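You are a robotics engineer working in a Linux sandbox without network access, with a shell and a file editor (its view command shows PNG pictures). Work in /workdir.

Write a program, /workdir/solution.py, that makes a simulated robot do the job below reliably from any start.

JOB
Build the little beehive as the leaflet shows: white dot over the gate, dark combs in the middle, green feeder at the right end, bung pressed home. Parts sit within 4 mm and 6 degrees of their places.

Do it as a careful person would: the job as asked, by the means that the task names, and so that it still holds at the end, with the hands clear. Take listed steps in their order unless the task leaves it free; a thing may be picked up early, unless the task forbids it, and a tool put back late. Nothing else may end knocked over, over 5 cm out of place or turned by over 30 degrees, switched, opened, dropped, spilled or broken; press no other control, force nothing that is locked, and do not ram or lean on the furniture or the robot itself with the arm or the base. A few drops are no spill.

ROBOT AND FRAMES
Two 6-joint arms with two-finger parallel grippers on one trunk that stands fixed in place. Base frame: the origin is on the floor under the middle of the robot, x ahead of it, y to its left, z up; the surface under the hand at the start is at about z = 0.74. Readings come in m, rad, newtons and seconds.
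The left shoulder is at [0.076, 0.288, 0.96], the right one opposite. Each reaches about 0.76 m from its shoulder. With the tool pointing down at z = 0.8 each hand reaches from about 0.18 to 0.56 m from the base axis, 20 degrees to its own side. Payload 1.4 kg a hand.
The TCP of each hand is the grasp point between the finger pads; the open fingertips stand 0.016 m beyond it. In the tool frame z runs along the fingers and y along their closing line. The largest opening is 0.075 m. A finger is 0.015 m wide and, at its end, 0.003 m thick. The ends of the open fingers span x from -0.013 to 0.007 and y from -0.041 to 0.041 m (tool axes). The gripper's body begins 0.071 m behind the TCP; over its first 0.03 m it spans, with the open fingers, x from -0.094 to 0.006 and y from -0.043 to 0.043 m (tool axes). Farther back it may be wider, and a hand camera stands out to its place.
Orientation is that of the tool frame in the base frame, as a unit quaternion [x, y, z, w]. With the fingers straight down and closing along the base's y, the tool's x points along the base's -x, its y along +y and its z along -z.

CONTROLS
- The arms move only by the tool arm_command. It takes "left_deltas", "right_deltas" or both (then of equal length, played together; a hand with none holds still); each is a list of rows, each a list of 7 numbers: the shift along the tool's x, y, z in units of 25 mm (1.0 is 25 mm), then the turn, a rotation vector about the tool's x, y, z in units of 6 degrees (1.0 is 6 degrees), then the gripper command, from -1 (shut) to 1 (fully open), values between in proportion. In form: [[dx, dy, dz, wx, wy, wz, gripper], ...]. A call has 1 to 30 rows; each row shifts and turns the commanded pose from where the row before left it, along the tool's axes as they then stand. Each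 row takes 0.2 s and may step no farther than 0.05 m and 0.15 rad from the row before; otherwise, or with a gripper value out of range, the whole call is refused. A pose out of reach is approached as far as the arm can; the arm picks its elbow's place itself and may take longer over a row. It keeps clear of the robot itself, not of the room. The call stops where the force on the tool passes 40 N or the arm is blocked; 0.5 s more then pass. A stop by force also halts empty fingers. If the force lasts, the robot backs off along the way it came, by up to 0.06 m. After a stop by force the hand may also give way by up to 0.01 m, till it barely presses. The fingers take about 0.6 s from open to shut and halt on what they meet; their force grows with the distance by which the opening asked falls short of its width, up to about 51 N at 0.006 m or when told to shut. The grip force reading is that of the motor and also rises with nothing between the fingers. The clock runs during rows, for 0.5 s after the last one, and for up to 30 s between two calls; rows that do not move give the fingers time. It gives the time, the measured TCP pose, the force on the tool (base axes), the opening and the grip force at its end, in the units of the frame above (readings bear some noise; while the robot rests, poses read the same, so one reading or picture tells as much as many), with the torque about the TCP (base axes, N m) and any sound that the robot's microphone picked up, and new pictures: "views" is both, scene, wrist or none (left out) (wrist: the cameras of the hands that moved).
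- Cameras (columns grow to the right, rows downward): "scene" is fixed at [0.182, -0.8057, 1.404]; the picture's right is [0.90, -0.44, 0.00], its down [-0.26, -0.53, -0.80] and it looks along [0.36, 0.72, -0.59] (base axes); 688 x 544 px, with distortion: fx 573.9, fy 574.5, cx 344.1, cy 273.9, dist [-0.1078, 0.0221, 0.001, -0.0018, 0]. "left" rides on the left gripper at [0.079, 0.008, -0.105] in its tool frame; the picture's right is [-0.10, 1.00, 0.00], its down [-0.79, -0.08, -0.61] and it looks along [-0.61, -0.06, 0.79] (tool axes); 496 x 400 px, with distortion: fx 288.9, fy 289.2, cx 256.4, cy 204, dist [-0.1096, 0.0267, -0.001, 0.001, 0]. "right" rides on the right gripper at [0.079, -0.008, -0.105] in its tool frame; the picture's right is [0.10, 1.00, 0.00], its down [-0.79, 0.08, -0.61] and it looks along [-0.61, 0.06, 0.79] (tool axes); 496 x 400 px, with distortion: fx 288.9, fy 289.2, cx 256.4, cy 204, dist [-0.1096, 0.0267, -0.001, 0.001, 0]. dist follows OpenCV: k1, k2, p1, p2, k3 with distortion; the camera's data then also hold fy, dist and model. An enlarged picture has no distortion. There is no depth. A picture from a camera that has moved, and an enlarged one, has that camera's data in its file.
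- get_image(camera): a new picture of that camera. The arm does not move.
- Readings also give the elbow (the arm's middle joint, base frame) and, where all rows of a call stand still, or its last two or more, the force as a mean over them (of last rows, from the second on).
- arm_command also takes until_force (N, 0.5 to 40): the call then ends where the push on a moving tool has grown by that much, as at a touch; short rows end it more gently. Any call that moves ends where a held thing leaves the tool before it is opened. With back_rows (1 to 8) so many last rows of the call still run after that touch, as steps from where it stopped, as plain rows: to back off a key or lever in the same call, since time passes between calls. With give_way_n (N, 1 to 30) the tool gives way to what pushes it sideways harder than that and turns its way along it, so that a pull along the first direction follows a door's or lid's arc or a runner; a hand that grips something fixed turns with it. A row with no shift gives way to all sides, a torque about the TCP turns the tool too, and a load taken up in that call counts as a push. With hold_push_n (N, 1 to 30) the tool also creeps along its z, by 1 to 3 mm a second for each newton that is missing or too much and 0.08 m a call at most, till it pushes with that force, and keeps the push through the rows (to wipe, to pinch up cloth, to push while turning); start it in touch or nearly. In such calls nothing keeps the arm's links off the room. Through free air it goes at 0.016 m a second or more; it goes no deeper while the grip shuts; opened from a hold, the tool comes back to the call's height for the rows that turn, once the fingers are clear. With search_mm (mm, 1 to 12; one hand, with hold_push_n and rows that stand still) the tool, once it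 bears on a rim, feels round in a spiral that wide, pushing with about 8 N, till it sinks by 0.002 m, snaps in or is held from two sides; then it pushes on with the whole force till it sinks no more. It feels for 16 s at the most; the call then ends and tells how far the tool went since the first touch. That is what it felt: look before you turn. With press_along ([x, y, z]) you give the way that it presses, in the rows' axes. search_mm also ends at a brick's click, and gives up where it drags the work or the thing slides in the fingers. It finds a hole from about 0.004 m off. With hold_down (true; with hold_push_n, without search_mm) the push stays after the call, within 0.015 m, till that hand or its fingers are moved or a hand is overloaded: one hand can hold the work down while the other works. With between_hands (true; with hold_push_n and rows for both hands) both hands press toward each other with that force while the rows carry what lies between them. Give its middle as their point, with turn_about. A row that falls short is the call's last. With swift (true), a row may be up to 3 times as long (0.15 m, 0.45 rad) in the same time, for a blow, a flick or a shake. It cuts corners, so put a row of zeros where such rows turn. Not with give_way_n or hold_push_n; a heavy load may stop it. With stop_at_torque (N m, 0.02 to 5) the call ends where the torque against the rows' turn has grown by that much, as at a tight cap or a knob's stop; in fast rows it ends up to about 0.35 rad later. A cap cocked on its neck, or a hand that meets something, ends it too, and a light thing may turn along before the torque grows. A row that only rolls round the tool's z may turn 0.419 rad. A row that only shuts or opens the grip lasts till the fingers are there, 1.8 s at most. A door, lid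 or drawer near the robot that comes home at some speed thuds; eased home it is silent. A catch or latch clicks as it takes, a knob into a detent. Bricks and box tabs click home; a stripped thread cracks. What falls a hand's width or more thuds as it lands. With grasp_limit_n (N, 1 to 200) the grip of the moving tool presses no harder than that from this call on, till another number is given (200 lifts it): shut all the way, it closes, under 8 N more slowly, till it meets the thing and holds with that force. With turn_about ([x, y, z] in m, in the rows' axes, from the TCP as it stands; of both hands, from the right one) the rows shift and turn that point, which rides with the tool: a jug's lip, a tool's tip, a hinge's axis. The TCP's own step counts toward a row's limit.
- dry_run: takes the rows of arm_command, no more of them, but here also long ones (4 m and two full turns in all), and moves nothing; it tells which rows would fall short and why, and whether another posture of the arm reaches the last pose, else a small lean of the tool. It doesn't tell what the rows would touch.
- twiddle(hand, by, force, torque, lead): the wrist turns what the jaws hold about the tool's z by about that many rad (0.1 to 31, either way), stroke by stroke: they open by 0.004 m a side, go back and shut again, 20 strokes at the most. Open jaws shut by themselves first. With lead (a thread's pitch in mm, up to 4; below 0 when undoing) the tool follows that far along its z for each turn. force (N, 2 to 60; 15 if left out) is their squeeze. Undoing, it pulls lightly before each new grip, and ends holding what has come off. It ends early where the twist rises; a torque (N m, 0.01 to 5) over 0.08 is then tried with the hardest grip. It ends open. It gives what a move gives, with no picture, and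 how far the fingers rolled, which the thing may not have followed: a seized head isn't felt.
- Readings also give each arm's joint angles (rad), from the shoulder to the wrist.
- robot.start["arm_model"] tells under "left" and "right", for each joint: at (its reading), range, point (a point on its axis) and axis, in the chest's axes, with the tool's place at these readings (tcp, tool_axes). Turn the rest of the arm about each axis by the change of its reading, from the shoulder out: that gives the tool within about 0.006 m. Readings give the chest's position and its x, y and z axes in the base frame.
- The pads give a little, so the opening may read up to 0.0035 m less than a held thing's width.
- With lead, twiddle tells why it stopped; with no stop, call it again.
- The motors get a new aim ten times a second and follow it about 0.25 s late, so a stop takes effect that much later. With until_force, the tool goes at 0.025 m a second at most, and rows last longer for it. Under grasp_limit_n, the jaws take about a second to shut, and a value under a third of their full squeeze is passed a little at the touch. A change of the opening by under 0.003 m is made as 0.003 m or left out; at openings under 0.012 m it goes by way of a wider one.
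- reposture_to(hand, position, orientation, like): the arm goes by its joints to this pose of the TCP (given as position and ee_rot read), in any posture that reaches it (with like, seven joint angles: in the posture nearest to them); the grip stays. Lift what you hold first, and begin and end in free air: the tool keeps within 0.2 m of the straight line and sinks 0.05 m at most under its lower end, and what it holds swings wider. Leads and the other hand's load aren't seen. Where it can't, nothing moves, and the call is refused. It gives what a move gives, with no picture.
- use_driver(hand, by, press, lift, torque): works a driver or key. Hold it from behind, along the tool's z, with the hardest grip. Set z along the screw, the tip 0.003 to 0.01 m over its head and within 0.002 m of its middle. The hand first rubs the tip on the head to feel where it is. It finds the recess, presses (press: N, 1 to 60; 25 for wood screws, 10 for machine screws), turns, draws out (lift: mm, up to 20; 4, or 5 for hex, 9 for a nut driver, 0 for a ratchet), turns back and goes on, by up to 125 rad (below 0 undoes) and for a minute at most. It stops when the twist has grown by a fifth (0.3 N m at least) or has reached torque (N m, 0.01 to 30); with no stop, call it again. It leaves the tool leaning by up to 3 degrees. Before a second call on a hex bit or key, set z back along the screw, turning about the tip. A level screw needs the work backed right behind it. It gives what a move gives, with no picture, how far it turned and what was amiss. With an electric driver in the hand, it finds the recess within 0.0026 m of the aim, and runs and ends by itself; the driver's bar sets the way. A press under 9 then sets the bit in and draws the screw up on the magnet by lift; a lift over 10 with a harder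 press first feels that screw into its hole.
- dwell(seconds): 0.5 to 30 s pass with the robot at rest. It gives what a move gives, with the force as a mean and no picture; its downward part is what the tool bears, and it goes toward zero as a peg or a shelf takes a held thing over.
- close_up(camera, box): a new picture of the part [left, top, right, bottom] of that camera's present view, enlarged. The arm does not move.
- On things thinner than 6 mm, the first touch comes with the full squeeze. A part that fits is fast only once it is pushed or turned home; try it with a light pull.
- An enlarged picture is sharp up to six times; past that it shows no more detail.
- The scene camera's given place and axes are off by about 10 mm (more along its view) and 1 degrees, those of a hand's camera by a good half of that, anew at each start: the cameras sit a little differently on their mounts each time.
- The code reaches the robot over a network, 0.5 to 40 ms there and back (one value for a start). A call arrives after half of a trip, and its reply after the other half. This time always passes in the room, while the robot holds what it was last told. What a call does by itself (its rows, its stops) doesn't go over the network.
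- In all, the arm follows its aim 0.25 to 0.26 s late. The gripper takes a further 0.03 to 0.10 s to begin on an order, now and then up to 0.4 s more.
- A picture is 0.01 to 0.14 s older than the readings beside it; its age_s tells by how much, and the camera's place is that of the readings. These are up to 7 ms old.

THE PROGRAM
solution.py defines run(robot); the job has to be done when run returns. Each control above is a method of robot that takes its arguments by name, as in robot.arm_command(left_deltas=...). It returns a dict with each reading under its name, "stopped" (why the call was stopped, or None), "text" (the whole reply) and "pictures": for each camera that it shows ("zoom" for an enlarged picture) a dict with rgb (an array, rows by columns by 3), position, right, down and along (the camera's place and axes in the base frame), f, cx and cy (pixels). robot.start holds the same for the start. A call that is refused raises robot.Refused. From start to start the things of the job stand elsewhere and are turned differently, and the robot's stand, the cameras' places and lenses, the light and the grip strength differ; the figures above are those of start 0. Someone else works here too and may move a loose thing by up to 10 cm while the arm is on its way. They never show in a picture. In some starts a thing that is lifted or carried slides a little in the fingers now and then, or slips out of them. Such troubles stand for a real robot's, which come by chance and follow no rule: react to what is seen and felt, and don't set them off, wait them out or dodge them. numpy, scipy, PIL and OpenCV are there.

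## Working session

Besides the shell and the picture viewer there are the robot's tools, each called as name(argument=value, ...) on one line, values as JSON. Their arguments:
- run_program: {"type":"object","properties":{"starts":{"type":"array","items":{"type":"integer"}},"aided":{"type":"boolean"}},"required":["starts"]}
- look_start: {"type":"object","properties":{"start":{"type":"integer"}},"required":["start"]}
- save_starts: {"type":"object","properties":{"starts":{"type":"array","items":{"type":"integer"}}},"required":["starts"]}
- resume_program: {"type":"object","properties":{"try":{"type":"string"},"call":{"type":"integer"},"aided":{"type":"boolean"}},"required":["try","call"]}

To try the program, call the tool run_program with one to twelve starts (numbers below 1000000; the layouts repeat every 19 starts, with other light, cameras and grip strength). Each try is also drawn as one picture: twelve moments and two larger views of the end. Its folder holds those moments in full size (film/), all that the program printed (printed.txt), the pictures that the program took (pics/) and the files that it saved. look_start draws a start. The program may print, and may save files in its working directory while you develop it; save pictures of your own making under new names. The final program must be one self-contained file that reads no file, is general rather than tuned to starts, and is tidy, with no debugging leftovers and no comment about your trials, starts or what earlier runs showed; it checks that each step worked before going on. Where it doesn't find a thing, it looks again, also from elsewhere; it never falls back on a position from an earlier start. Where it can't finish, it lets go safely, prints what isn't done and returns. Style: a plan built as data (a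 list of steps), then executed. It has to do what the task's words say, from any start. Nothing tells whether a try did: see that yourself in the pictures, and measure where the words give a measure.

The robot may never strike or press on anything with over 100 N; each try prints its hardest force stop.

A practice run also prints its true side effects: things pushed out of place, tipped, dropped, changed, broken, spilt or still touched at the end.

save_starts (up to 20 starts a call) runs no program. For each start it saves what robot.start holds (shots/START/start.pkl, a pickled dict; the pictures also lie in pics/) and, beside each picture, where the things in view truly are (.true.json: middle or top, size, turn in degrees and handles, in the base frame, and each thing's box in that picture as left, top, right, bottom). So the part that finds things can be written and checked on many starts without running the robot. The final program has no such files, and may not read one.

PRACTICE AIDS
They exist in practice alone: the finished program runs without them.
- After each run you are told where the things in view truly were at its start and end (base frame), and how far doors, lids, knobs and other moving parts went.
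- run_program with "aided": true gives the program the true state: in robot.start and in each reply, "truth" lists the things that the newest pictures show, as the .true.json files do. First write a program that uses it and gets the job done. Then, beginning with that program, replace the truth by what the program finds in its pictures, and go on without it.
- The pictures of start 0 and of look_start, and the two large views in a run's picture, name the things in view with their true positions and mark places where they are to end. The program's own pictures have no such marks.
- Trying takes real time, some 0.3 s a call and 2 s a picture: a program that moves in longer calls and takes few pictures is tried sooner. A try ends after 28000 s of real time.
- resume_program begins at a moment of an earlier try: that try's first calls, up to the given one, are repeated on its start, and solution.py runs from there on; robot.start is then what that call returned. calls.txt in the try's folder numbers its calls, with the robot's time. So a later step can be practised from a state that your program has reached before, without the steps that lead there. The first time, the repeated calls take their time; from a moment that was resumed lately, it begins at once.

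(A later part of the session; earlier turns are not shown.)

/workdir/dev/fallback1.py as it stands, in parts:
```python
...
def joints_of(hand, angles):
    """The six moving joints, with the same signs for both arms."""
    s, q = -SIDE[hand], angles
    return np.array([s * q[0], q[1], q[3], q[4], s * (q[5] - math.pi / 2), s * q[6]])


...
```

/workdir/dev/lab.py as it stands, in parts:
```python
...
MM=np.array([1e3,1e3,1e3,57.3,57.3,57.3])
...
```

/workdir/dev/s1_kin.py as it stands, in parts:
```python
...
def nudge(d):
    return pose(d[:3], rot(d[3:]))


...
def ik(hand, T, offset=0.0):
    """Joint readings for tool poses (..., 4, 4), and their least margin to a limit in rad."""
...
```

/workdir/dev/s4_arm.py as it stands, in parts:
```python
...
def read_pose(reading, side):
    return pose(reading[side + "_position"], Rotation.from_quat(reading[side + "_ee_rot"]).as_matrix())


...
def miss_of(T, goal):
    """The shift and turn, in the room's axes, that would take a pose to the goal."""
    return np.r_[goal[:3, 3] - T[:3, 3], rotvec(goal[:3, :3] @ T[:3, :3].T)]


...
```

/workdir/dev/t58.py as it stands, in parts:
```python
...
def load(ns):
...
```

```bash
cd /workdir/dev; cat > /tmp/b1.py <<'E'
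from lab import *
import glob
run=glob.glob(f'/workdir/runs/{sys.argv[1]}*')[0] if (sys:=__import__('sys')) else 0
h=sys.argv[2]
for f in sorted(glob.glob(run+'/state*.pkl'),key=lambda f:int(f.split('state')[-1][:-4]))[:int(sys.argv[3])]:
    a=pickle.load(open(f,'rb'))['arms'][h]; x=a.servo.x*1e3
    print(f.split('/')[-1],'bias',x[:6].round(),'dry',x[6:12].round(),'grow',x[12:18].round(),'off',x[24:30].round(),'load %.1f'%a.servo.x[30])
print('error',a.error*1e3)
E
export OMP_NUM_THREADS=1 OPENBLAS_NUM_THREADS=1; PYTHONPATH=.:$PYTHONPATH python3 /tmp/b1.py 043_start2126 left 14;  PYTHONPATH=.:$PYTHONPATH python3 /tmp/b1.py 043_start2126 right 5; cat > /tmp/b2.py <<'E'
from lab import *
import glob,sys
run=glob.glob(f'/workdir/runs/{sys.argv[1]}*')[0]
st,log=pickle.load(open(run+'/log.pkl','rb')); a,b=int(sys.argv[2]),int(sys.argv[3]); last={}
for i,(n,k,r) in enumerate(log,1):
    if n!='arm_command': continue
    h='left' if 'left_deltas' in k else 'right'; q=joints_of(h,r[h+'_joint angles'])
    if a<=i<=b: print(i,h[0],len(k[h+'_deltas']),'q',(q*1e3).round(),'dq',((q-last.get(h,q))*1e3).round(),'F',np.array(r[h+'_wrist_force']),(r['stopped'] or '')[:60])
    last[h]=q
E
PYTHONPATH=.:$PYTHONPATH python3 /tmp/b2.py 043_start2126 92 108;  PYTHONPATH=.:$PYTHONPATH python3 /tmp/b2.py 043_start2126 204 218
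```

```text
state28.pkl bias [ 0.  2. -5. -1. -1.  1.] dry [ 5.  7. 11.  8. 12. 11.] grow [  0. 142.  34.  61.  81.   0.] off [ 1.  0. -0.  2. -0. -2.] load 0.0
state47.pkl bias [ 0.  2. -5. -1. -1.  1.] dry [ 5.  7. 11.  8. 12. 11.] grow [  0. 142.  34.  61.  81.   0.] off [ 1.  0. -0.  2. -0. -2.] load 0.0
state68.pkl bias [-0.  2. -5. -1. -0.  0.] dry [ 5.  7. 11.  9. 13. 10.] grow [  0. 140.  31.  60.  93.   0.] off [ 1.  0. -0.  1.  1. -1.] load 0.0
state91.pkl bias [-0.  3. -5. -0.  0.  0.] dry [ 5.  7. 11.  9. 12. 10.] grow [  0. 141.  30.  59.  95.   0.] off [ 1.  0. -0.  2.  2. -1.] load 0.0
state92.pkl bias [-0.  3. -5. -0.  0.  0.] dry [ 5.  7. 11.  9. 12. 10.] grow [  0. 141.  30.  59.  95.   0.] off [ 1.  0. -0.  2.  2. -1.] load 0.0
state110.pkl bias [ 0.  1. -7.  5.  5. -2.] dry [ 5.  7.  9.  8. 13. 10.] grow [  0. 148.  22.  39.  93.   0.] off [-0. -1.  1. -3.  6.  1.] load 0.0
state138.pkl bias [ 1. -1. -8.  9.  8. -3.] dry [ 5.  7.  8.  8. 12. 10.] grow [  0. 149.  18.  21.  83.   0.] off [-2. -2.  2. -9.  8.  1.] load 0.0
state204.pkl bias [ 1. -5. -5. 14. 12. -3.] dry [ 6.  6.  7.  9. 12.  9.] grow [  0. 150.  -3.  -4.  78.   0.] off [ -5.  -2.   3. -11.  13.   2.] load 0.0
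state221.pkl bias [ 1. -7. -4. 17. 13. -5.] dry [ 6.  6.  7.  9. 13. 10.] grow [  0. 154.  -8. -27.  77.   0.] off [ -5.  -3.   3. -12.  14.   5.] load 0.0
state250.pkl bias [ 1. -8. -1. 20. 12. -8.] dry [ 7.  6.  6.  9. 13. 10.] grow [  0. 151. -15. -44.  81.   0.] off [ -6.  -4.   3. -12.  15.   9.] load 0.0
state278.pkl bias [  1. -10.  -2.  23.  12. -10.] dry [ 6.  6.  6.  9. 13. 10.] grow [  0. 152. -22. -74.  72.   0.] off [ -6.  -4.   4. -13.  15.  12.] load 0.0
state307.pkl bias [  0. -11.  -2.  25.  11. -12.] dry [ 6.  6.  5.  9. 13. 11.] grow [  0. 154. -30. -87.  60.   0.] off [ -6.  -5.   4. -14.  15.  14.] load 0.0
state384.pkl bias [  0. -13.  -1.  28.  10. -13.] dry [ 6.  5.  5.  9. 12. 10.] grow [  0. 161. -29. -87.  44.   0.] off [ -7.  -6.   4. -14.  15.  16.] load 0.0
state424.pkl bias [  0. -13.  -2.  28.  10. -13.] dry [ 6.  5.  6.  9. 12. 10.] grow [  0. 160. -29. -88.  43.   0.] off [ -7.  -6.   4. -14.  15.  16.] load 0.0
error [  3.    7.8   0.8 -12.6  20.2  57.1  -3.   -0.6   1.4   0.6  -4.6   1.9   0.   -0.   -0.   -0.2   0.1   0. ]
state28.pkl bias [ 0.  1. -3.  0. -0.  2.] dry [ 6.  6. 12.  8. 11. 10.] grow [  0. 141.  44.  61.  80.   0.] off [-1.  1.  0. -2.  2. -2.] load 0.0
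state47.pkl bias [ 0.  1. -3. -1. -1.  2.] dry [ 6.  6. 12.  7. 11. 10.] grow [  0. 142.  44.  48.  81.   0.] off [-0.  1.  0. -2.  2. -2.] load 0.0
state68.pkl bias [ 0.  1. -3. -1. -1.  1.] dry [ 6.  6. 13.  7. 11. 11.] grow [  0. 137.  45.  47.  81.   0.] off [-0.  1.  0. -1.  0. -2.] load 0.0
state91.pkl bias [ 0.  1. -3. -1. -1.  1.] dry [ 6.  6. 12.  7. 11. 11.] grow [  0. 134.  44.  47.  83.   0.] off [-1.  1.  0. -0.  0. -2.] load 0.0
state92.pkl bias [ 0.  1. -3. -1. -1.  1.] dry [ 6.  6. 12.  7. 11. 11.] grow [  0. 134.  44.  47.  83.   0.] off [-1.  1.  0. -0.  0. -2.] load 0.0
error [  4.8   9.7  -5.5  36.4  34.7 -19.4   6.4   2.5   1.   -0.8  -1.7   1.1   0.7  -1.8   0.3   2.9  -1.3   2.1]
93 r 30 q [  73.  -14. 2051.  463.  -65.   -9.] dq [-409. -731.  362.  557.   42.   52.] F [4.  0.4 0.8] 
94 r 23 q [-276. -443. 2264.  878.  -44.    9.] dq [-349. -429.  213.  415.   21.   18.] F [ 0.   0.8 -0.4] 
95 l 30 q [-253.  330. 2129.  124.  215.  166.] dq [-459.  573.  -18. -998.  227.  293.] F [-3.5  1.5  0.6] 
96 l 13 q [-347.  524. 2026. -131.  363.  356.] dq [ -94.  194. -103. -255.  148.  190.] F [ 0.5 -0.4 -0.6] 
100 l 6 q [-351.  522. 2061. -204.  339.  335.] dq [ -4.  -2.  35. -73. -24. -21.] F [ 2.1 -0.1 -1. ] 
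101 l 6 q [-354.  522. 2084. -251.  328.  318.] dq [ -3.   0.  23. -47. -11. -17.] F [ 2.8 -0.2  0. ] 
102 l 6 q [-354.  522. 2108. -298.  320.  311.] dq [  0.   0.  24. -47.  -8.  -7.] F [ 1.2 -0.9  0.3] 
103 l 9 q [-340.  648. 2044. -276.  367.  358.] dq [ 14. 126. -64.  22.  47.  47.] F [ 0.   0.1 -1.2] 
104 l 6 q [-340.  639. 2072. -337.  351.  342.] dq [  0.  -9.  28. -61. -16. -16.] F [ 1.6 -0.2  0.7] 
105 l 6 q [-340.  639. 2080. -368.  351.  332.] dq [  0.   0.   8. -31.   0. -10.] F [ 1.9 -0.3 -0.2] 
106 l 6 q [-342.  639. 2091. -391.  358.  328.] dq [ -2.   0.  11. -23.   7.  -4.] F [ 1.5 -0.3  0.4] 
107 l 6 q [-340.  639. 2101. -415.  375.  325.] dq [  2.   0.  10. -24.  17.  -3.] F [ 1.7 -0.5  1.4] 
108 l 6 q [-342.  637. 2114. -428.  375.  330.] dq [ -2.  -2.  13. -13.   0.   5.] F [ 1.9  0.7 -0.2] 
205 l 30 q [-145.  819. 1278.  129. -204. -175.] dq [ 433. -275.  440. -436. -438. -435.] F [-0.5 -0.6  1.1] 
206 l 10 q [ -45.  829. 1299.   65. -221. -209.] dq [100.  10.  21. -64. -17. -34.] F [ 2.1 -0.5  0.2] 
210 l 6 q [ -47.  827. 1356.    9. -234. -213.] dq [ -2.  -2.  57. -56. -13.  -4.] F [ 5.7 -0.3 -0.4] 
211 l 6 q [ -47.  826. 1391.  -44. -230. -213.] dq [  0.  -1.  35. -53.   4.   0.] F [ 5.6 -0.2 -0.4] 
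212 l 6 q [ -49.  826. 1415.  -82. -220. -208.] dq [ -2.   0.  24. -38.  10.   5.] F [ 5.5  0.1 -0.8] 
213 l 8 q [ -47.  911. 1361.  -56. -209. -201.] dq [  2.  85. -54.  26.  11.   7.] F [-4.2  0.1 -1.4] 
214 l 6 q [ -47.  911. 1379.  -98. -209. -201.] dq [  0.   0.  18. -42.   0.   0.] F [ 4.1 -0.4 -0.2] 
215 l 6 q [ -47.  909. 1410. -133. -209. -201.] dq [  0.  -2.  31. -35.   0.   0.] F [ 5.7 -0.2 -1. ] 
216 l 6 q [ -45.  909. 1426. -152. -206. -199.] dq [  2.   0.  16. -19.   3.   2.] F [ 4.3  0.  -1.2] 
217 l 6 q [ -45.  909. 1445. -180. -206. -199.] dq [  0.   0.  19. -28.   0.   0.] F [ 6.2 -0.6 -1.2] 
218 l 6 q [ -47.  908. 1449. -188. -206. -197.] dq [-2. -1.  4. -8.  0.  2.] F [ 5.6  0.4 -2.1] 
```

```bash
cd /workdir/dev; cat > /tmp/b3.py <<'E'
from lab import *
import glob,sys
run=glob.glob(f'/workdir/runs/{sys.argv[1]}*')[0]
st,log=pickle.load(open(run+'/log.pkl','rb')); h=sys.argv[2]; a,b=int(sys.argv[3]),int(sys.argv[4])
C=read_pose(st,h)
for i,(n,k,r) in enumerate(log,1):
    if n!='arm_command' or h+'_deltas' not in k: continue
    worst=9; 
    for row in k[h+'_deltas']:
        C=C@nudge(np.r_[np.array(row[:3])*.025,np.array(row[3:6])*math.radians(6)]); worst=min(worst,ik(h,C)[1])
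    q=joints_of(h,r[h+'_joint angles']); aim=ik(h,C)[0]
    if a<=i<=b: print(i,len(k[h+'_deltas']),'q',(q*1e3).round(),'lead',((aim-q)*1e3).round(),'miss',miss_of(read_pose(r,h),C)*MM,'margin %.2f'%worst,(r['stopped'] or '')[:60], '%.2f'%r[h+'_joint angles'][2])
    if r['stopped']: C=read_pose(r,h)
E
export OMP_NUM_THREADS=1 OPENBLAS_NUM_THREADS=1; PYTHONPATH=.:$PYTHONPATH python3 /tmp/b3.py 043_start2126 left 0 125; sed -n 95,168p s1_kin.py
```

```text
1 30 q [ 201.  -79. 1983. 1194.    4.   -9.] lead [  5. -16.  11. -10. -11.  17.] miss [-1.3  3.5  0.5  0.9 -0.7 -0.6] margin 0.07  0.00
2 6 q [ 257. -113. 2004. 1159.   -2.   -5.] lead [ 4. -5. -4.  1. -1.  5.] miss [ 0.   1.7  1.8  0.1 -0.2  0. ] margin 0.37  0.00
15 24 q [ 176.  257. 1475. 1052.  -14.  -47.] lead [-1. -1. 14. -7. -6. -1.] miss [-1.4  0.4 -3.5  0.3  0.4  0.2] margin 0.32  0.00
17 25 q [-346.  264. 1506. 1038.   16.   51.] lead [-1. -0. -9.  2.  1. -1.] miss [ 1.5 -1.3  2.5 -0.2 -0.4  0. ] margin 0.38  0.00
19 23 q [-780.  257. 1501. 1044.   67.  173.] lead [-0.  1. -6.  3. -2. -3.] miss [ 0.2 -0.5  1.8 -0.1 -0.   0.1] margin 0.29  0.00
21 30 q [  38.  -68. 1934. 1114.   28.  119.] lead [  4. -14.   8. -11. -13. -17.] miss [ 0.3  2.2  0.9  0.6 -0.8  1.2] margin 0.29  0.00
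22 12 q [ 262. -127. 2011. 1155.    2.   -0.] lead [ 1.  2. -7.  4. -3. -0.] miss [0.3 0.9 1.4 0.2 0.  0.1] margin 0.37  0.00
50 30 q [-300.  702. 1145. 1189. -372. -916.] lead [ -2.  15.  -7. -11. -18. -16.] miss [ 4.7  0.1 -4.5  0.7 -0.7  0.8] margin 0.26  0.00
51 23 q [ -642.  1115.   812.  1016.  -593. -1264.] lead [ 2. -7. 12. -7. -4. -4.] miss [ 0.4  1.9  0.2  0.  -0.3  0.4] margin 0.14  0.00
55 9 q [ -641.  1152.   888.   904.  -598. -1276.] lead [ 4. -2.  4. -4. -6.  1.] miss [ 1.5  1.7  0.5  0.2 -0.3  0.2] margin 0.17  0.00
56 3 q [ -639.  1150.   890.   904.  -598. -1276.] lead [ 2. -0.  2. -4. -6.  1.] miss [ 1.2  1.5  0.1  0.1 -0.2  0.2] margin 0.19  0.00
57 22 q [-412. 1162.  915.  464. -125. -243.] lead [-6. -4. -3.  8.  9. 45.] miss [-1.8 -2.6  2.3  1.1 -0.  -2.6] margin 0.20  0.00
60 6 q [-410. 1162.  915.  463. -117. -236.] lead [-2. -4.  8.  4. 38. 34.] miss [-4.5 -4.2 -1.  -0.3  0.8 -3. ] margin 0.21  0.00
61 6 q [-405. 1162.  915.  463.  -99. -223.] lead [-4. -4.  9. 10. 41. 37.] miss [-7.1 -5.  -2.  -0.2  1.2 -3.3] margin 0.21  0.00
62 6 q [-407. 1162.  915.  463.  -92. -208.] lead [-14.  -4.   8.  20.  35.  41.] miss [-10.8  -8.9  -2.5   0.2   1.5  -3.8] margin 0.21  0.00
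63 3 q [-407. 1162.  916.  463.  -92. -208.] lead [-8. -4.  8. 24. 28. 29.] miss [-10.1  -5.   -3.    0.2   1.7  -2.8] margin 0.21  0.00
64 3 q [-405. 1162.  915.  463.  -96. -213.] lead [-10.  -4.   9.  24.  32.  34.] miss [-10.7  -6.3  -3.2   0.3   1.8  -3.2] margin 0.21  0.00
65 9 q [-417. 1056.  962.  531.  -99. -216.] lead [   5.   43. -106.   81.   30.   30.] miss [ 3.1 -2.4  4.1 -0.1  1.2 -2.1] margin 0.16  0.00
69 30 q [ -35.  169. 1850.  654.  -14.  -59.] lead [  32.   68. -126.  102.   38.   81.] miss [10.4  9.5  8.3  0.1  2.4 -3.3] margin 0.31  0.00
70 23 q [ 206. -243. 2147. 1122.  -12. -127.] lead [  44.  117. -134.   48.    9.   88.] miss [19.8 16.2 10.4 -0.4  1.8 -2.6] margin 0.36  0.00
95 30 q [-253.  330. 2129.  124.  215.  166.] lead [ 30.  43. -96.  80.  58.  84.] miss [14.2  2.6  5.4 -0.3  0.5 -4.1] margin 0.43  0.00
96 13 q [-347.  524. 2026. -131.  363.  356.] lead [ 28.  11. -62.  99.  55.  57.] miss [ 4.1  5.5  4.2  0.1  1.6 -2.8] margin 1.02  0.00
100 6 q [-351.  522. 2061. -204.  339.  335.] lead [ 22.   4. -49.  87.  41.  43.] miss [ 3.2  5.5  4.1  0.4  1.5 -2.1] margin 1.04  0.00
101 6 q [-354.  522. 2084. -251.  328.  318.] lead [ 24.   3. -44.  79.  42.  45.] miss [ 2.9  5.7  3.1  0.3  1.3 -2. ] margin 1.01  0.00
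102 6 q [-354.  522. 2108. -298.  320.  311.] lead [ 28.   3. -50.  89.  46.  42.] miss [ 3.6  6.2  3.5  0.3  1.6 -1.8] margin 0.99  0.00
103 9 q [-340.  648. 2044. -276.  367.  358.] lead [ 30.   1. -62. 114.  51.  61.] miss [ 4.6  7.2  5.5  0.4  1.7 -2.7] margin 0.98  0.00
104 6 q [-340.  639. 2072. -337.  351.  342.] lead [ 27.  -2. -44.  95.  42.  46.] miss [ 1.9  8.1  2.4  0.5  1.9 -1.9] margin 1.02  0.00
105 6 q [-340.  639. 2080. -368.  351.  332.] lead [ 26.  -1. -36.  84.  47.  45.] miss [ 0.2  7.4  0.5  0.4  1.9 -2. ] margin 1.01  0.00
106 6 q [-342.  639. 2091. -391.  358.  328.] lead [ 29.  -1. -38.  87.  57.  44.] miss [ 0.5  6.3  1.3 -0.1  2.  -2.4] margin 1.00  0.00
107 6 q [-340.  639. 2101. -415.  375.  325.] lead [ 29.  -1. -41.  94.  57.  45.] miss [ 0.6  6.9  1.1  0.2  2.1 -2.2] margin 0.99  0.00
108 6 q [-342.  637. 2114. -428.  375.  330.] lead [ 30.  -6. -40.  92.  52.  55.] miss [ 3.1  8.2  4.   0.4  1.3 -2.4] margin 0.98  0.00
109 9 q [-360.  490. 2140. -375.  358.  325.] lead [ 28.   5. -57. 112.  51.  41.] miss [ 2.   6.   1.1  0.5  2.5 -2.1] margin 0.96  0.00
111 22 q [-597.  417. 1801.  586. -316. -775.] lead [ 32.   2. -42.  41.  39.  71.] miss [ 6.3  6.4  8.6 -0.1  1.4 -2.6] margin 0.90  0.00
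114 30 q [ 152.   -7. 1920. 1058.  -52. -215.] lead [  29.   90. -134.   74.   16.   89.] miss [14.6 11.8 10.3 -0.4  1.9 -3.5] margin 0.40  0.00
115 7 q [ 244.   -2. 1934. 1082.  -12. -120.] lead [  14.  112. -161.   78.   -7.   59.] miss [20.3 13.1 11.   0.3  2.  -2.6] margin 0.37  0.00
116 9 q [ 248.    2. 1937. 1084.  -17. -122.] lead [  12.  109. -164.   76.   -9.   62.] miss [22.2 13.9 12.6  0.6  1.4 -2.7] margin 0.37  0.00
123 30 q [-150.  365. 2155.  -52.  355.  215.] lead [ 25.  48. -87.  97.  63.  77.] miss [ 6.7  2.9 -1.4 -0.2  1.7 -4. ] margin 0.50  0.00
124 14 q [-302.  532. 2159. -412.  450.  319.] lead [ 30.   1. -68. 115.  60.  53.] miss [ 6.1  5.6  6.2  0.1  1.3 -2.6] margin 0.95  0.00

# ---------------------------------------------------------------- arm kinematics

SIDE = {"left": 1.0, "right": -1.0}
OTHER = {"left": "right", "right": "left"}
UPPER, FORE, BEND, WRIST, HIP = 0.264, 0.2523, 0.24, 0.0744, 0.02
LIMBS = ((UPPER, 42, 0), (FORE, 38, 25), (WRIST, 35, 45))
TCP = np.array([0.044, 0.0, 0.1658])
LOW = np.array([-2.5, -1.53, 0.24, -1.535, -1.535, -2.059])
HIGH = np.array([2.5, 2.05, 3.05, 1.535, 1.535, 2.059])


def shoulder(hand):
    return np.array([0.06, 0.3 * SIDE[hand], 0.96])


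def joints_of(hand, angles):
    """The six moving joints, with the same signs for both arms."""
    s, q = -SIDE[hand], angles
    return np.array([s * q[0], q[1], q[3], q[4], s * (q[5] - math.pi / 2), s * q[6]])


def chain(hand, q):
    """For joint angles (..., 6): the tool pose, and a point on each joint's axis with the axis itself."""
    q = np.asarray(q, float)
    c, s = np.cos(q)[..., None], np.sin(q)[..., None]
    out = c[..., 0, :] * [1, 0, 0] + s[..., 0, :] * [0, 1, 0]
    across = np.cross(UP, out)
    points = [shoulder(hand) + 0 * out, shoulder(hand) + HIP * out]
    for length, a in ((UPPER, q[..., 1:2]), (FORE, q[..., 1:2] + q[..., 2:3] - BEND), (WRIST, q[..., 1:4].sum(-1)[..., None])):
        along = np.sin(a) * out + np.cos(a) * UP
        points.append(points[-1] + length * along)
    hinge = np.cross(across, along)
    y, z = c[..., 4, :] * across + s[..., 4, :] * along, c[..., 4, :] * along - s[..., 4, :] * across
    T = np.zeros(q.shape[:-1] + (4, 4))
    T[..., :3, :3] = np.stack([c[..., 5, :] * hinge + s[..., 5, :] * y, c[..., 5, :] * y - s[..., 5, :] * hinge, z], -1)
    T[..., :3, 3], T[..., 3, 3] = points[-1] + T[..., :3, :3] @ TCP, 1.0
    return T, np.stack(points + points[-1:], -2), np.stack([UP + 0 * out, across, across, across, hinge, z], -2)


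def fk(hand, q):
    return chain(hand, q)[0]


def jacobian(hand, q):
    T, points, axes = chain(hand, q)
    return np.vstack([np.cross(axes, T[:3, 3] - points).T, axes.T])


def ik(hand, T, offset=0.0):
    """Joint readings for tool poses (..., 4, 4), and their least margin to a limit in rad."""
    R = T[..., :3, :3]
    w = T[..., :3, 3] - R @ TCP - shoulder(hand)
    q0 = np.arctan2(w[..., 1], w[..., 0])
    c, s = np.cos(q0)[..., None], np.sin(q0)[..., None]
    out, across, up = c * R[..., 0, :] + s * R[..., 1, :], c * R[..., 1, :] - s * R[..., 0, :], R[..., 2, :]
    pitch = np.arctan2(out[..., 2], up[..., 2]) % (2 * math.pi)
    q4 = -np.arcsin(np.clip(across[..., 2], -1, 1))
    q5 = np.arctan2(across[..., 0], across[..., 1])
    r = np.hypot(w[..., 0], w[..., 1]) - HIP - WRIST * np.sin(pitch)
    z = w[..., 2] - WRIST * np.cos(pitch)
    cosine = (r * r + z * z - UPPER ** 2 - FORE ** 2) / (2 * UPPER * FORE)
    bend = np.arccos(np.clip(cosine, -1, 1))
    q1 = np.arctan2(r, z) - np.arctan2(FORE * np.sin(bend), UPPER + FORE * np.cos(bend))
    q = np.stack([q0, q1, bend + BEND, pitch - q1 - bend - BEND, q4, q5], -1) - offset
    margin = np.minimum(q - LOW, HIGH - q)
    reserve = UPPER + FORE - np.hypot(r, z) - 0.003  # an arm that is nearly straight cannot be steered
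    margin[..., 2] = np.minimum(HIGH[2] - q[..., 2], np.minimum(8 * reserve, 30 * reserve))
    return q, margin.min(-1)


def tool_axes(heading, lean=0.0, side=0.0):
    """Fingers down and leaning towards the heading; the camera trails behind."""
    return rz(heading) @ ry(math.pi - lean) @ rx(side)
```

```bash
cd /workdir/dev; cat > /tmp/b4.py <<'E'
from lab import *
import glob,sys
rows=[]
def rel(k,h):
    D=np.eye(4)
    for row in k[h+'_deltas']: D=D@nudge(np.r_[np.array(row[:3])*.025,np.array(row[3:6])*math.radians(6)])
    return D
for run in sorted(glob.glob('/workdir/runs/0[34]*')):
  try: st,log=pickle.load(open(run+'/log.pkl','rb'))
  except: continue
  if 'pictures' not in st or 'scene' not in st['pictures'] or st['time_s']>0: continue
  for h in SIDE:
    calls=[(i,k,r) for i,(n,k,r) in enumerate(log,1) if n=='arm_command' and h+'_deltas' in k]
    D=[rel(k,h) for _,k,_ in calls]; M=[read_pose(r,h) for _,_,r in calls]; C=read_pose(st,h)
    def cost(C,j):
        out=[]
        for m in range(j,min(j+7,len(calls))):
            C=C@D[m]
            if calls[m][2]['stopped']: break
            if calls[m][1][h+'_deltas'][-1][6]>-1: d=miss_of(M[m],C)*MM; out.append((d[3:]**2).sum()/.35**2+(d[:3]**2).sum()/2.5**2)
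        return np.median(out) if len(out)>=3 else np.nan
    for j,(i,k,r) in enumerate(calls):
        if j:
            d=miss_of(M[j-1],C)*MM; mm,deg=np.linalg.norm(d[:3]),np.linalg.norm(d[3:])
            g0,g1=calls[j-1][1][h+'_deltas'][-1][6],k[h+'_deltas'][0][6]
            a,b=cost(C,j),cost(M[j-1],j)
            kind='open' if g0==-1 and g1>-1 else 'held' if g0==-1 else 'free'
            reset=a>25 and b<a/3
            rows.append((run[-13:],h[0],i,kind,mm,deg,a,b,reset,np.linalg.norm(calls[j-1][2][h+'_wrist_force'])))
            if reset and kind!='held': C=M[j-1]
        C=C@D[j]
        if r['stopped']: C=M[j]
pickle.dump(rows,open('/tmp/b4.pkl','wb'))
for r in rows:
    if r[8] and r[3]!='held': print(*r[:4],'%.1f mm %.1f deg  keep %.0f reset %.0f'%r[4:8])
print('--- largest at opening, no reset')
for r in sorted([r for r in rows if r[3]=='open' and not r[8]],key=lambda r:-r[5]-r[4]/5)[:14]: print(*r[:4],'%.1f mm %.1f deg  keep %.0f reset %.0f'%r[4:8])
print('--- largest free, no reset')
for r in sorted([r for r in rows if r[3]=='free' and not r[8]],key=lambda r:-r[5]-r[4]/5)[:10]: print(*r[:4],'%.1f mm %.1f deg  keep %.0f reset %.0f'%r[4:8])
O=[r for r in rows if r[3]=='open' and np.isfinite(r[6])]
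print(len(O),np.median([r[6] for r in O]),np.median([r[7] for r in O]))
E
export OMP_NUM_THREADS=1 OPENBLAS_NUM_THREADS=1; PYTHONPATH=.:$PYTHONPATH python3 /tmp/b4.py; python3 - <<'E'
import pickle
st,log=pickle.load(open('/workdir/runs/043_start2126/log.pkl','rb'))
for i in (62,63,64,65): print(i,log[i-1][2]['text'][:700],'\n')
E
```

```text
s/030_start72 r 122 free 22.5 mm 4.4 deg  keep 396 reset 105
s/030_start72 r 176 free 8.6 mm 1.3 deg  keep 113 reset 34
s/030_start72 r 196 free 17.3 mm 2.5 deg  keep 69 reset 17
032_start1005 r 386 free 15.9 mm 2.3 deg  keep 56 reset 5
033_start1998 r 414 free 14.5 mm 2.8 deg  keep 214 reset 18
033_start2003 r 443 free 14.1 mm 2.1 deg  keep 101 reset 19
039_start2111 l 352 free 6.2 mm 0.6 deg  keep 26 reset 5
039_start2112 r 444 free 11.2 mm 3.5 deg  keep 152 reset 3
042_start2117 r 497 free 8.0 mm 1.7 deg  keep 69 reset 16
043_start2126 l 64 open 11.7 mm 3.3 deg  keep 140 reset 25
043_start2126 l 95 free 12.1 mm 0.6 deg  keep 30 reset 10
043_start2126 l 211 free 14.7 mm 2.0 deg  keep 48 reset 7
043_start2126 l 220 free 12.9 mm 2.2 deg  keep 46 reset 14
043_start2126 l 240 free 15.3 mm 2.5 deg  keep 101 reset 5
043_start2126 l 249 free 8.3 mm 1.6 deg  keep 41 reset 6
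043_start2126 l 789 free 8.3 mm 0.9 deg  keep 27 reset 3
043_start2126 l 867 free 6.4 mm 1.0 deg  keep 33 reset 8
043_start2126 r 715 free 6.4 mm 2.1 deg  keep 102 reset 21
043_start2126 r 733 free 7.9 mm 1.7 deg  keep 69 reset 8
--- largest at opening, no reset
043_start2126 r 720 open 25.1 mm 4.3 deg  keep 33 reset 344
043_start2126 l 380 open 14.4 mm 3.6 deg  keep 6 reset 121
033_start2003 r 442 open 20.3 mm 1.2 deg  keep 99 reset 117
033_start1998 r 413 open 20.6 mm 1.0 deg  keep 197 reset 102
039_start2112 r 443 open 20.1 mm 1.0 deg  keep 152 reset 103
s/030_start75 l 48 open 10.0 mm 2.9 deg  keep 2 reset 85
042_start2125 l 53 open 9.4 mm 3.0 deg  keep 2 reset 73
043_start2117 r 55 open 10.1 mm 2.8 deg  keep 22 reset 49
032_start1004 l 50 open 8.3 mm 3.0 deg  keep 15 reset 79
033_start2011 l 50 open 8.8 mm 2.9 deg  keep 7 reset 92
043_start2127 l 54 open 8.5 mm 2.8 deg  keep 8 reset 67
043_start2117 r 464 open 13.9 mm 1.4 deg  keep 108 reset 38
042_start2117 r 53 open 8.5 mm 2.4 deg  keep 15 reset 115
033_start2011 r 562 open 12.7 mm 1.3 deg  keep 14 reset 27
--- largest free, no reset
s/030_start72 r 194 free 31.6 mm 6.1 deg  keep 69 reset 206
s/030_start72 r 191 free 29.8 mm 5.9 deg  keep 98 reset 138
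s/030_start72 r 180 free 28.2 mm 6.0 deg  keep 26 reset 265
s/030_start72 r 195 free 27.0 mm 5.6 deg  keep 69 reset 142
s/030_start72 r 183 free 26.6 mm 5.5 deg  keep 8 reset 296
s/030_start72 r 184 free 25.2 mm 5.3 deg  keep 8 reset 269
s/030_start72 r 148 free 24.0 mm 4.7 deg  keep 19 reset 250
s/030_start72 r 130 free 23.3 mm 4.8 deg  keep 7 reset 274
s/030_start72 r 127 free 23.5 mm 4.6 deg  keep 13 reset 179
s/030_start72 r 151 free 21.5 mm 5.0 deg  keep 19 reset 372
476 5.175688369890034 3.79845109068755
62 time_s: 195.7
left_position: [0.6192, 0.0659, 0.776]
left_ee_rot: [0.082, 0.951, -0.047, 0.295]
left_wrist_force: [2.7, 0.6, -0.1]
left_torque: [-0.09, -0.04, 0.43]
left_finger_gap: 0.0106
left_gripper_force: 57.3
left_joint angles: [0.407, 1.162, 0.0, 0.915, 0.463, 1.663, 0.208]
left_elbow: [0.3009, 0.1959, 1.065]
right_position: [0.2733, -0.3614, 1.0123]
right_ee_rot: [0.149, 0.965, -0.012, 0.215]
right_wrist_force: [0.2, -0.2, 0.0]
right_torque: [-0.02, -0.02, 0.03]
right_finger_gap: 0.0306
right_gripper_force: 0.1
right_joint angles: [-0.314, -0.414, 0.0, 2.037, 1.087, 1.527, 0.002]
right_elbow: [-0.0221, -0.2729, 1.2019]
left joints allow a turn about the tool's z of: [2.269, -1.92]
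che 

63 time_s: 196.8
left_position: [0.6193, 0.0662, 0.776]
left_ee_rot: [0.081, 0.951, -0.047, 0.295]
left_wrist_force: [5.9, -1.3, 0.1]
left_torque: [-0.02, 0.14, 0.36]
left_finger_gap: 0.0106
left_gripper_force: 58.0
left_joint angles: [0.407, 1.162, 0.0, 0.916, 0.463, 1.663, 0.208]
left_elbow: [0.3009, 0.1959, 1.065]
right_position: [0.2733, -0.3614, 1.0123]
right_ee_rot: [0.149, 0.965, -0.012, 0.215]
right_wrist_force: [0.5, 0.5, -0.9]
right_torque: [-0.06, -0.04, 0.0]
right_finger_gap: 0.0306
right_gripper_force: 0.0
right_joint angles: [-0.314, -0.414, 0.0, 2.037, 1.087, 1.527, 0.002]
right_elbow: [-0.0221, -0.2729, 1.2019]
left joints allow a turn about the tool's z of: [2.269, -1.92]
chest 

64 time_s: 198.2
left_position: [0.6199, 0.0675, 0.7762]
left_ee_rot: [0.077, 0.951, -0.046, 0.296]
left_wrist_force: [2.5, -0.6, -0.3]
left_mean force: [2.1, -0.7, -0.01]
left_torque: [0.0, -0.02, 0.07]
left_finger_gap: 0.0306
left_gripper_force: 0.0
left_joint angles: [0.405, 1.162, 0.0, 0.915, 0.463, 1.667, 0.213]
left_elbow: [0.301, 0.197, 1.0649]
left hand out of reach, approached as far as the arm can: row 1 (row 1: the arm can't take that pose from this posture; short by 0.0 m and 0.052 rad)
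right_position: [0.2733, -0.3614, 1.0123]
right_ee_rot: [0.149, 0.965, -0.012, 0.215]
right_wrist_force: [0.2, -0.4, 0.6]
right_mean force: [-0.25, -0.01, -0.25]
right_torque: [-0.02, 0.04, 0.04]
rig 

65 time_s: 200.5
left_position: [0.607, 0.0654, 0.8141]
left_ee_rot: [0.082, 0.952, -0.045, 0.291]
left_wrist_force: [-2.0, 1.1, -0.3]
left_torque: [0.04, -0.01, -0.06]
left_finger_gap: 0.0306
left_gripper_force: 0.1
left_joint angles: [0.417, 1.056, 0.0, 0.962, 0.531, 1.67, 0.216]
left_elbow: [0.288, 0.1988, 1.09]
right_position: [0.2733, -0.3614, 1.0123]
right_ee_rot: [0.149, 0.965, -0.012, 0.215]
right_wrist_force: [0.1, 0.3, 0.0]
right_torque: [-0.03, 0.0, -0.03]
right_finger_gap: 0.0306
right_gripper_force: 0.1
right_joint angles: [-0.314, -0.414, 0.0, 2.037, 1.087, 1.527, 0.002]
right_elbow: [-0.0221, -0.2729, 1.2019]
left joints allow a turn about the tool's z of: [2.269, -1.745]
chest p 
```

```bash
cd /workdir/dev; cat > /tmp/b5.py <<'E'
import pickle,glob,re
from collections import Counter
keys=Counter()
for run in sorted(glob.glob('/workdir/runs/0[34]*')):
  try: st,log=pickle.load(open(run+'/log.pkl','rb'))
  except: continue
  for i,(n,k,r) in enumerate(log,1):
    if n!='arm_command': continue
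    for a in r: keys[re.sub(r'^(left|right)','H',a)[:70]]+=1
    h='left' if 'left_deltas' in k else 'right'
    for l in r['text'].split('\n'):
        if 'out of reach' in l or 'short' in l: print(run[-13:],i,len(k[h+'_deltas']),'g%.1f'%k[h+'_deltas'][0][6],l[:5],l[50:190])
print(keys)
E
python3 /tmp/b5.py | cut -c1-1500 | tail -60
```

```text
043_start2126 64 3 g-0.2 left  rm can: row 1 (row 1: the arm can't take that pose from this posture; short by 0.0 m and 0.052 rad)
Counter({'H_position': 21304, 'H_ee_rot': 21304, 'H_wrist_force': 21304, 'H_torque': 21304, 'H_finger_gap': 21304, 'H_gripper_force': 21304, 'H_joint angles': 21304, 'H_elbow': 21304, 'stopped': 10652, 'text': 10652, 'time_s': 10652, "H joints allow a turn about the tool's z of": 10652, 'chest position': 10652, 'chest axes': 10652, 'truth': 10652, 'H_mean force': 2038, 'stops so far': 534, 'heard': 33, 'stopped in row 13 (right hand)': 6, 'stopped in row 6 (right hand)': 5, 'stopped in row 5 (right hand)': 3, 'stopped in row 3 (right hand)': 2, 'stopped in row 8 (right hand)': 1, 'stopped in row 15 (right hand)': 1, 'stopped in row 7 (right hand)': 1, 'stopped in row 5 (left hand)': 1, 'stopped in row 15 (left hand)': 1, 'stopped in row 30 (right hand)': 1, 'stopped in row 10 (right hand)': 1, 'stopped in row 9 (right hand)': 1, 'H hand out of reach, approached as far as the arm can': 1})
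```

```bash
cd /workdir/dev; export OMP_NUM_THREADS=1 OPENBLAS_NUM_THREADS=1; export PYTHONPATH=.:$PYTHONPATH; sed -i "s/'%.2f'%r\[h+'_joint angles'\]\[2\])/'g%.1f'%k[h+'_deltas'][0][6],np.array(r[h+'_wrist_force']))/; s/'q',(q\*1e3).round(),'lead'/'lead'/" /tmp/b3.py; python3 /tmp/b3.py 039_start2112 right 422 460; echo; python3 /tmp/b3.py 043_start2117 right 450 480;  echo; python3 /tmp/b3.py 043_start2126 right 640 735
```

```text
424 30 lead [  4. -27. -77.  26. -36. -10.] miss [ 5.2  7.3 43.5  0.4 -4.7  2.4] margin 0.19  g-1.0 [ 5.3  0.2 -3.9]
425 30 lead [ -2.  -8. -97.  46. -53.  21.] miss [ 6.1  6.7 36.4  2.8 -1.7  1.9] margin 0.45  g-1.0 [ 0.2 -0.9 -4.7]
426 1 lead [  -3.   -0. -104.   56.  -61.   17.] miss [ 6.   7.  36.4  2.9 -1.2  2.4] margin 0.47  g-1.0 [-1.1  0.7 -4.8]
427 6 lead [ -5.  -3. -83.  28. -62.  23.] miss [ 4.1  6.2 32.5  2.9 -1.5  2.2] margin 0.44  g-1.0 [ 1.5 -0.9 -2.7]
428 6 lead [ -4.  -3. -86.  15. -61.  25.] miss [ 5.8  6.8 35.4  3.1 -2.2  2.4] margin 0.45  g-1.0 [ 1.8 -0.1 -3.2]
429 6 lead [ -5.   3. -86.  10. -58.  24.] miss [ 6.4  6.4 34.4  3.  -2.4  2.3] margin 0.46  g-1.0 [ 1.4 -0.2 -2.8]
441 4 lead [ -7.  15. -75.  45. -15.  21.] miss [ 7.7  1.6 18.4  0.9  0.4  0.1] margin 0.47  g-1.0 [ 0.5 -0.2  0.2]
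443 3 lead [ -6.  15. -75. 101. -15.  19.] miss [ 1.5  0.3 11.1  0.1  3.5  0.2] margin 0.50  g0.5 [ 0.4 -0.2  2.1]
444 9 lead [  -9.   43. -108.  108.  -17.   22.] miss [ 6.2  0.3 13.8  0.   3.7  0.1] margin 0.50  g0.5 [-1.5  0.1 -0.9]
445 30 lead [  8.  33. -88. 136.  46.   8.] miss [-9.5 -1.3  7.6  0.2  5.  -1.5] margin 0.53  g0.5 [ 3.5 -0.5  1. ]
446 15 lead [  23.   43. -109.  112.   44.    4.] miss [-1.7 -0.9 17.7  0.1  3.5  0. ] margin 0.59  g0.5 [-0.1 -0.4  0.4]

450 6 lead [ -3.  -3. -77.  -5. -52.  24.] miss [ 7.9  6.6 34.3  3.1 -3.1  1.9] margin 0.43  g-1.0 [-0.4 -0.4 -3.9]
451 6 lead [  1.  -7. -79.  -6. -51.  23.] miss [ 7.1  7.4 35.5  3.1 -3.4  2. ] margin 0.45  g-1.0 [ 0.6 -0.7 -4.2]
462 4 lead [  0.   7. -60.  56. -10.  19.] miss [ 2.7  1.6 13.5  0.5  1.3  0.1] margin 0.47  g-1.0 [ 1.6 -0.3 -2.7]
464 3 lead [ -2.   9. -60.  56. -10.  19.] miss [ 2.8  1.5 13.4  0.5  1.3  0.1] margin 0.49  g0.5 [ 0.3 -0.6 -0.7]
465 9 lead [ -0.  33. -75.  78.  -9.  17.] miss [ 2.3  1.3  9.1 -0.1  3.   0.1] margin 0.49  g0.5 [-0.2  1.2 -1.8]
466 30 lead [  10.   52. -100.  102.   49.   14.] miss [-0.8 -4.2  9.  -0.1  4.1 -1.4] margin 0.40  g0.5 [-1.2  2.2 -2.1]
467 23 lead [ 23.  11. -77.  85.  55.  15.] miss [-3.3 -1.3 16.6 -0.6  3.1  0. ] margin 0.37  g0.5 [ 0.2  1.  -0.7]

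665 30 lead [ -1.   4.   9.  -1.   2. -14.] miss [-2.6 -2.6 -5.  -0.7  0.5  0.5] margin 0.63  g0.5 [0.6 0.4 2. ]
666 23 lead [ -4. -23.  -0.  18. -11.   0.] miss [0.  0.6 7.1 0.5 0.  0.3] margin 0.79  g0.5 [-0.3 -0.3 -0.2]
670 8 lead [ -2. -21.  -1.   8.  -9.   2.] miss [ 2.   2.1  8.2  0.9 -0.4  0.2] margin 0.78  g0.5 [-0.3  0.1  0.1]
671 6 lead [ -1. -23.   2.   6.  -8.   2.] miss [ 0.9  2.3  8.4  0.9 -0.4  0.3] margin 0.80  g0.5 [ 1.   0.6 -0.5]
672 6 lead [ -2. -24.   2.   9.  -7.   1.] miss [ 0.8  1.4  8.   0.7 -0.3  0.1] margin 0.79  g0.5 [ 0.2  0.2 -1.6]
673 3 lead [ -2. -24.   4.   9.  -7.   1.] miss [ 0.6  1.4  7.8  0.7 -0.3  0.1] margin 0.80  g-1.0 [-0.1 -0.5  0.3]
674 9 lead [ -1. -19.   4.  18.  -8.   2.] miss [-2.  -0.6  4.2  0.1  0.3  0.3] margin 0.79  g-1.0 [-0.2 -1.  -0.2]
677 30 lead [ -6.  21. -31.  39. -23. -10.] miss [-0.4 -0.1 -5.6 -0.5  1.5  1.1] margin 0.57  g-1.0 [-6.1 -2.9 -0.4]
678 12 lead [ -3. -10.  -2.  21. -10.  -1.] miss [-3.6 -1.5  3.9  0.   0.6  0.4] margin 0.22  g-1.0 [ 1.2  1.1 -1. ]
681 6 lead [  0.  -4. -13.  16.  -8.  -1.] miss [-1.3  0.3  5.8  0.3  0.1  0.5] margin 0.21  g-1.0 [5.3 1.5 1.8]
682 6 lead [ -0.  -3. -15.  15.  -7.   2.] miss [-0.9  0.8  5.6  0.3 -0.   0.2] margin 0.21  g-1.0 [1.9 0.9 0.6]
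683 6 lead [  0.  -5. -11.  14.  -9.  -2.] miss [-1.5  1.   5.3  0.2 -0.   0.5] margin 0.22  g-1.0 [3.4 1.6 1. ]
684 8 lead [ -1.  -6.  -7.  14. -12.  -1.] miss [-1.8  0.7  4.9  0.4  0.1  0.4] margin 0.24  g-1.0 [-4.9 -1.9 -2.2]
687 6 lead [ -0.  27. -10.  11.  -8.  -1.] miss [ -1.6   0.4 -13.6  -0.4   1.5   0.3] margin 0.24  g-1.0 [-1.2 -0.7  0.1]
688 7 lead [-0. -6.  2.  1. -8.  1.] miss [-1.1  1.2  2.8  0.3  0.   0.3] margin 0.27  g-1.0 [3.2 1.3 0.8]
689 4 lead [ 1. 37. 28. 51. 10.  1.] miss [-16.7  -7.5 -42.   -2.8   6.2  -0.3] margin 0.30  g-1.0 [ 1.1 -0.6  5.1]
690 4 lead [ 0. -4. -5. 18. -7.  1.] miss [-2.9  0.4  1.4 -0.   0.7  0.4] margin 0.29  g-1.0 [4.3 0.5 2.3]
691 3 lead [  0.  -4. -12.  18.  -7.   1.] miss [-1.4  1.2  4.9  0.2  0.2  0.4] margin 0.29  g0.2 [4.1 1.2 0.6]
692 9 lead [ -0.   1. -19.  22.  -7.  -2.] miss [-1.5  0.4  3.9  0.1  0.3  0.4] margin 0.16  g0.2 [-3.2 -1.9 -1.1]
696 10 lead [ -1.  -8. -10.  16.  -4.  -0.] miss [-0.1 -0.8  6.7  0.2 -0.1 -0. ] margin 0.22  g-1.0 [-1.3 -0.1 -0.1]
699 6 lead [-0. -7.  1.  6. -3. -0.] miss [-0.8 -0.6  3.   0.1  0.1  0.2] margin 0.40  g-1.0 [1.  0.6 0.8]
700 6 lead [-1. 31. -6. 19. -3.  0.] miss [ -3.   -1.5 -20.2  -1.1   2.3   0. ] margin 0.40  g-1.0 [-6.3 -2.6  0.8]
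701 25 lead [-1. 12. 10. 44. -3.  0.] miss [ -9.2  -5.  -19.3  -1.6   3.5   0. ] margin 0.40  g-1.0 [-0.3 -0.3  2.4]
702 3 lead [ -1. -24.  12.  33.  -5.  -0.] miss [-6.7 -4.   3.3 -0.4  1.2  0.1] margin 0.40  g-1.0 [6.2 3.4 1. ]
703 9 lead [ -1.  -5. -14.  20.  -4.  -0.] miss [-1.1 -0.9  5.9  0.1  0.1  0. ] margin 0.24  g-1.0 [4.4 2.  1.1]
707 30 lead [ -3.  22. -20.  29.  16.  10.] miss [-2.7 -4.5 -8.5 -0.4  1.3 -1.1] margin 0.25  g1.0 [-8.5 -1.4  0.1]
708 10 lead [-1. -9. 11. -0. -5. -4.] miss [-1.1  0.1  1.5  0.1  0.3  0.2] margin 0.18  g1.0 [0.5 0.8 0.6]
712 6 lead [-1. -1. -9.  7. -0. -3.] miss [ 0.6 -0.4  2.8 -0.1 -0.1  0. ] margin 0.18  g1.0 [-1.2 -0.2  0.3]
713 9 lead [ -2.  -7.  11.   8. -15.  -7.] miss [-3.   0.6 -2.8  0.2  1.1  0.7] margin 0.21  g1.0 [3.5 0.2 1.4]
714 6 lead [ -3.  -2.   4.  26. -22.  -5.] miss [-3.7  0.8 -5.1  0.4  1.8  0.9] margin 0.24  g1.0 [-1.3 -0.7 -0.2]
715 6 lead [ -4.  -3.  11.  16. -19.  -4.] miss [-4.2  0.9 -6.6  0.5  1.8  0.9] margin 0.25  g1.0 [-2.6 -0.6  0.2]
716 6 lead [ -2.   1.   8.  32. -24.  -7.] miss [-5.9  1.5 -9.7  0.5  2.7  1.1] margin 0.26  g1.0 [-2.6 -0.8  2.3]
717 6 lead [ -3.  -3.  10.  36. -34.  -9.] miss [-6.3  2.3 -9.3  0.7  2.9  1.6] margin 0.26  g1.0 [ 1.  -0.3  1.9]
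718 6 lead [ -3.  -1.   9.  50. -42. -11.] miss [ -8.5   2.6 -11.5   0.9   3.8   1.8] margin 0.26  g1.0 [-2.1 -0.4  0.8]
719 3 lead [ -3.  13.  23.  62. -44.  -8.] miss [-14.9   3.3 -27.4   0.8   6.    1.9] margin 0.26  g-1.0 [1.8 0.  3.2]
720 3 lead [ -3.  13.  23.  59. -40.  -8.] miss [-14.3   2.9 -26.6   0.8   5.7   1.8] margin 0.26  g-0.2 [-0.9 -0.7  2.3]
721 10 lead [ -2.  -2.  -9.  15. -15.  -9.] miss [0.4 0.2 2.3 0.2 0.5 0.7] margin 0.18  g-0.2 [ 1.   0.9 -0.6]
725 30 lead [-10. -11.  -9.  36. -18. -21.] miss [-6.3 -0.4  3.9  0.5  1.1  1. ] margin 0.25  g-0.2 [ 4.8 -0.6  2. ]
726 24 lead [  1.  12. -28.  22.  -8.  -6.] miss [2.1 0.5 5.6 0.2 0.2 0.5] margin 0.61  g-0.2 [ 0.8 -1.4  0.7]
733 30 lead [  4.  24. -35.  -0.  13.   5.] miss [ 8.3  0.5  1.3 -0.4 -0.6 -0.4] margin 0.60  g-0.2 [-5.2 -0.5 -0.9]
734 7 lead [ -3.   4. -23.  18.  -7.  -5.] miss [ 1.8 -0.   3.8  0.2  0.   0.3] margin 0.72  g-0.2 [ 0.4  0.2 -0.3]
```

```bash
cd /workdir/dev; export OMP_NUM_THREADS=1 OPENBLAS_NUM_THREADS=1; export PYTHONPATH=.:$PYTHONPATH; python3 /tmp/b3.py 043_start2117 right 436 450; echo; python3 /tmp/b3.py 039_start2112 right 410 423; python3 - <<'E'
import pickle,glob
for run in sorted(glob.glob('/workdir/runs/0[34]*')):
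  try: st,log=pickle.load(open(run+'/log.pkl','rb'))
  except: continue
  o=[(i,r['stopped'][8:20]+r['stopped'][28:75]) for i,(n,k,r) in enumerate(log,1) if r.get('stopped')]
  if o: print(run[-13:],len(log),o[:3],len(o))
E
```

```text
437 30 lead [  0.  16.  38. -29.  10.  12.] miss [ -4.9  -1.8 -21.4   0.4   1.4  -0.8] margin 0.24  g0.2 [-0.8 -0.7  2.3]
438 13 lead [  2. -14.  11.  11.  -1.  -0.] miss [-2.1  1.6  2.9  0.   0.4  0.2] margin 0.34  g0.2 [-0.3 -0.9 -1.3]
442 9 lead [  3. -10.  13.  -1.   1.   1.] miss [-2.   1.7  0.2  0.   0.1  0. ] margin 0.49  g0.2 [-3.1  0.6  0.1]
443 6 lead [  3. -10.  10.  -5.  -1.  -0.] miss [-0.9  2.   2.2  0.1 -0.1  0. ] margin 0.49  g0.2 [-1.   0.5 -0.2]
444 3 lead [  3. -10.  10.  -3.  -2.   2.] miss [-1.3  3.   2.3  0.1 -0.2  0.4] margin 0.49  g-1.0 [-2.3  0.8 -0.1]
445 13 lead [   2.  -56.  -28. -139.    0.    0.] miss [ 22.1   0.8  80.6   0.  -12.7   0. ] margin 0.41 stopped in row 13 (right hand): the arm was blocked; the com g-1.0 [ 0.4  0.3 -2. ]
448 30 lead [  0. -23. -67.   4. -32.  -4.] miss [ 3.7  5.7 42.   1.1 -5.   1.9] margin 0.45  g-1.0 [ 5.2  0.6 -3.4]
449 29 lead [ -1. -12. -77.   7. -52.  14.] miss [ 6.7  7.  34.8  3.  -3.3  2. ] margin 0.45  g-1.0 [ 2.1 -0.1 -5.1]
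450 6 lead [ -3.  -3. -77.  -5. -52.  24.] miss [ 7.9  6.6 34.3  3.1 -3.1  1.9] margin 0.43  g-1.0 [-0.4 -0.4 -3.9]

412 30 lead [ -2.  18.   8. -37. -10. -11.] miss [ 2.   0.2 -7.7 -0.3 -0.8  0.8] margin 0.17  g0.2 [-8.3  0.8  0.7]
413 7 lead [ 5. -9.  5. -6.  4. -3.] miss [ 0.4  2.4  5.7 -0.3 -0.5  0.1] margin 0.16  g0.2 [-2.8 -0.7  0.1]
416 6 lead [  6. -15.   6.  -7.   5.  -2.] miss [ 1.1  3.2  9.5 -0.2 -0.9  0.1] margin 0.19  g0.2 [ 5.1  0.3 -0.9]
417 6 lead [  4. -21.  13.  -4.   2.  -3.] miss [-0.2  2.2  9.7 -0.2 -0.7  0. ] margin 0.19  g0.2 [4.3 0.1 0.6]
418 9 lead [  4.  -8.   7. -11.   8.  -7.] miss [ 0.8  1.9  5.7 -0.4 -0.8 -0. ] margin 0.20  g0.2 [ 1.3  0.2 -0.3]
419 6 lead [  3. -11.   3.  -5.   6.  -6.] miss [ 1.2  1.5  7.6 -0.5 -0.7 -0. ] margin 0.20  g0.2 [-0.2  0.1 -0.2]
420 3 lead [  5. -11.   5.  -5.   6.  -7.] miss [ 1.   2.   7.7 -0.5 -0.7  0.1] margin 0.20  g-1.0 [ 1.2  0.2 -0.7]
421 13 lead [   5.  -57.  -27. -167.    4.   -5.] miss [ 24.1   2.4  88.6  -0.4 -14.4   0.1] margin 0.14 stopped in row 13 (right hand): the arm was blocked; the com g-1.0 [-0.4 -0.5 -2.3]
s/030_start72 213 [(111, 'in row 8 (ri): the held thing left the tool; the commanded ')] 1
032_start1005 451 [(379, 'in row 15 (rd): the arm was blocked (hand on something outs')] 1
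032_start1013 486 [(130, 'in row 7 (ri): the held thing left the tool; the commanded ')] 1
033_start1998 465 [(394, 'in row 13 (rd): the arm was blocked; the commanded pose is ')] 1
033_start2001 440 [(373, 'in row 3 (ri): the held thing left the tool; the commanded ')] 1
033_start2003 482 [(131, 'in row 6 (ri): the held thing left the tool; the commanded '), (423, 'in row 13 (rd): the arm was blocked; the commanded pose is ')] 2
033_start2011 567 [(459, 'in row 5 (le: the held thing left the tool; the commanded p'), (519, 'in row 15 (l): the arm was blocked (hand on something outsi')] 2
036_start2011 15 [(15, 'in row 3 (ri): the held thing left the tool; the commanded ')] 1
037_start2011 138 [(28, 'in row 30 (rd): the arm was blocked; the commanded pose is '), (30, 'in row 10 (rd): the arm was blocked; the commanded pose is '), (33, 'in row 6 (ri): the arm was blocked; the commanded pose is n')] 7
039_start2111 770 [(389, 'in row 5 (ri): the held thing left the tool; the commanded ')] 1
039_start2112 474 [(421, 'in row 13 (rd): the arm was blocked; the commanded pose is ')] 1
042_start2111 516 [(130, 'in row 5 (ri): the held thing left the tool; the commanded ')] 1
042_start2115 510 [(288, 'in row 5 (ri): the held thing left the tool; the commanded ')] 1
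042_start2117 582 [(461, 'in row 13 (rd): the arm was blocked; the commanded pose is ')] 1
043_start2117 509 [(445, 'in row 13 (rd): the arm was blocked; the commanded pose is ')] 1
043_start2130 524 [(158, 'in row 6 (ri): the held thing left the tool; the commanded ')] 1
```

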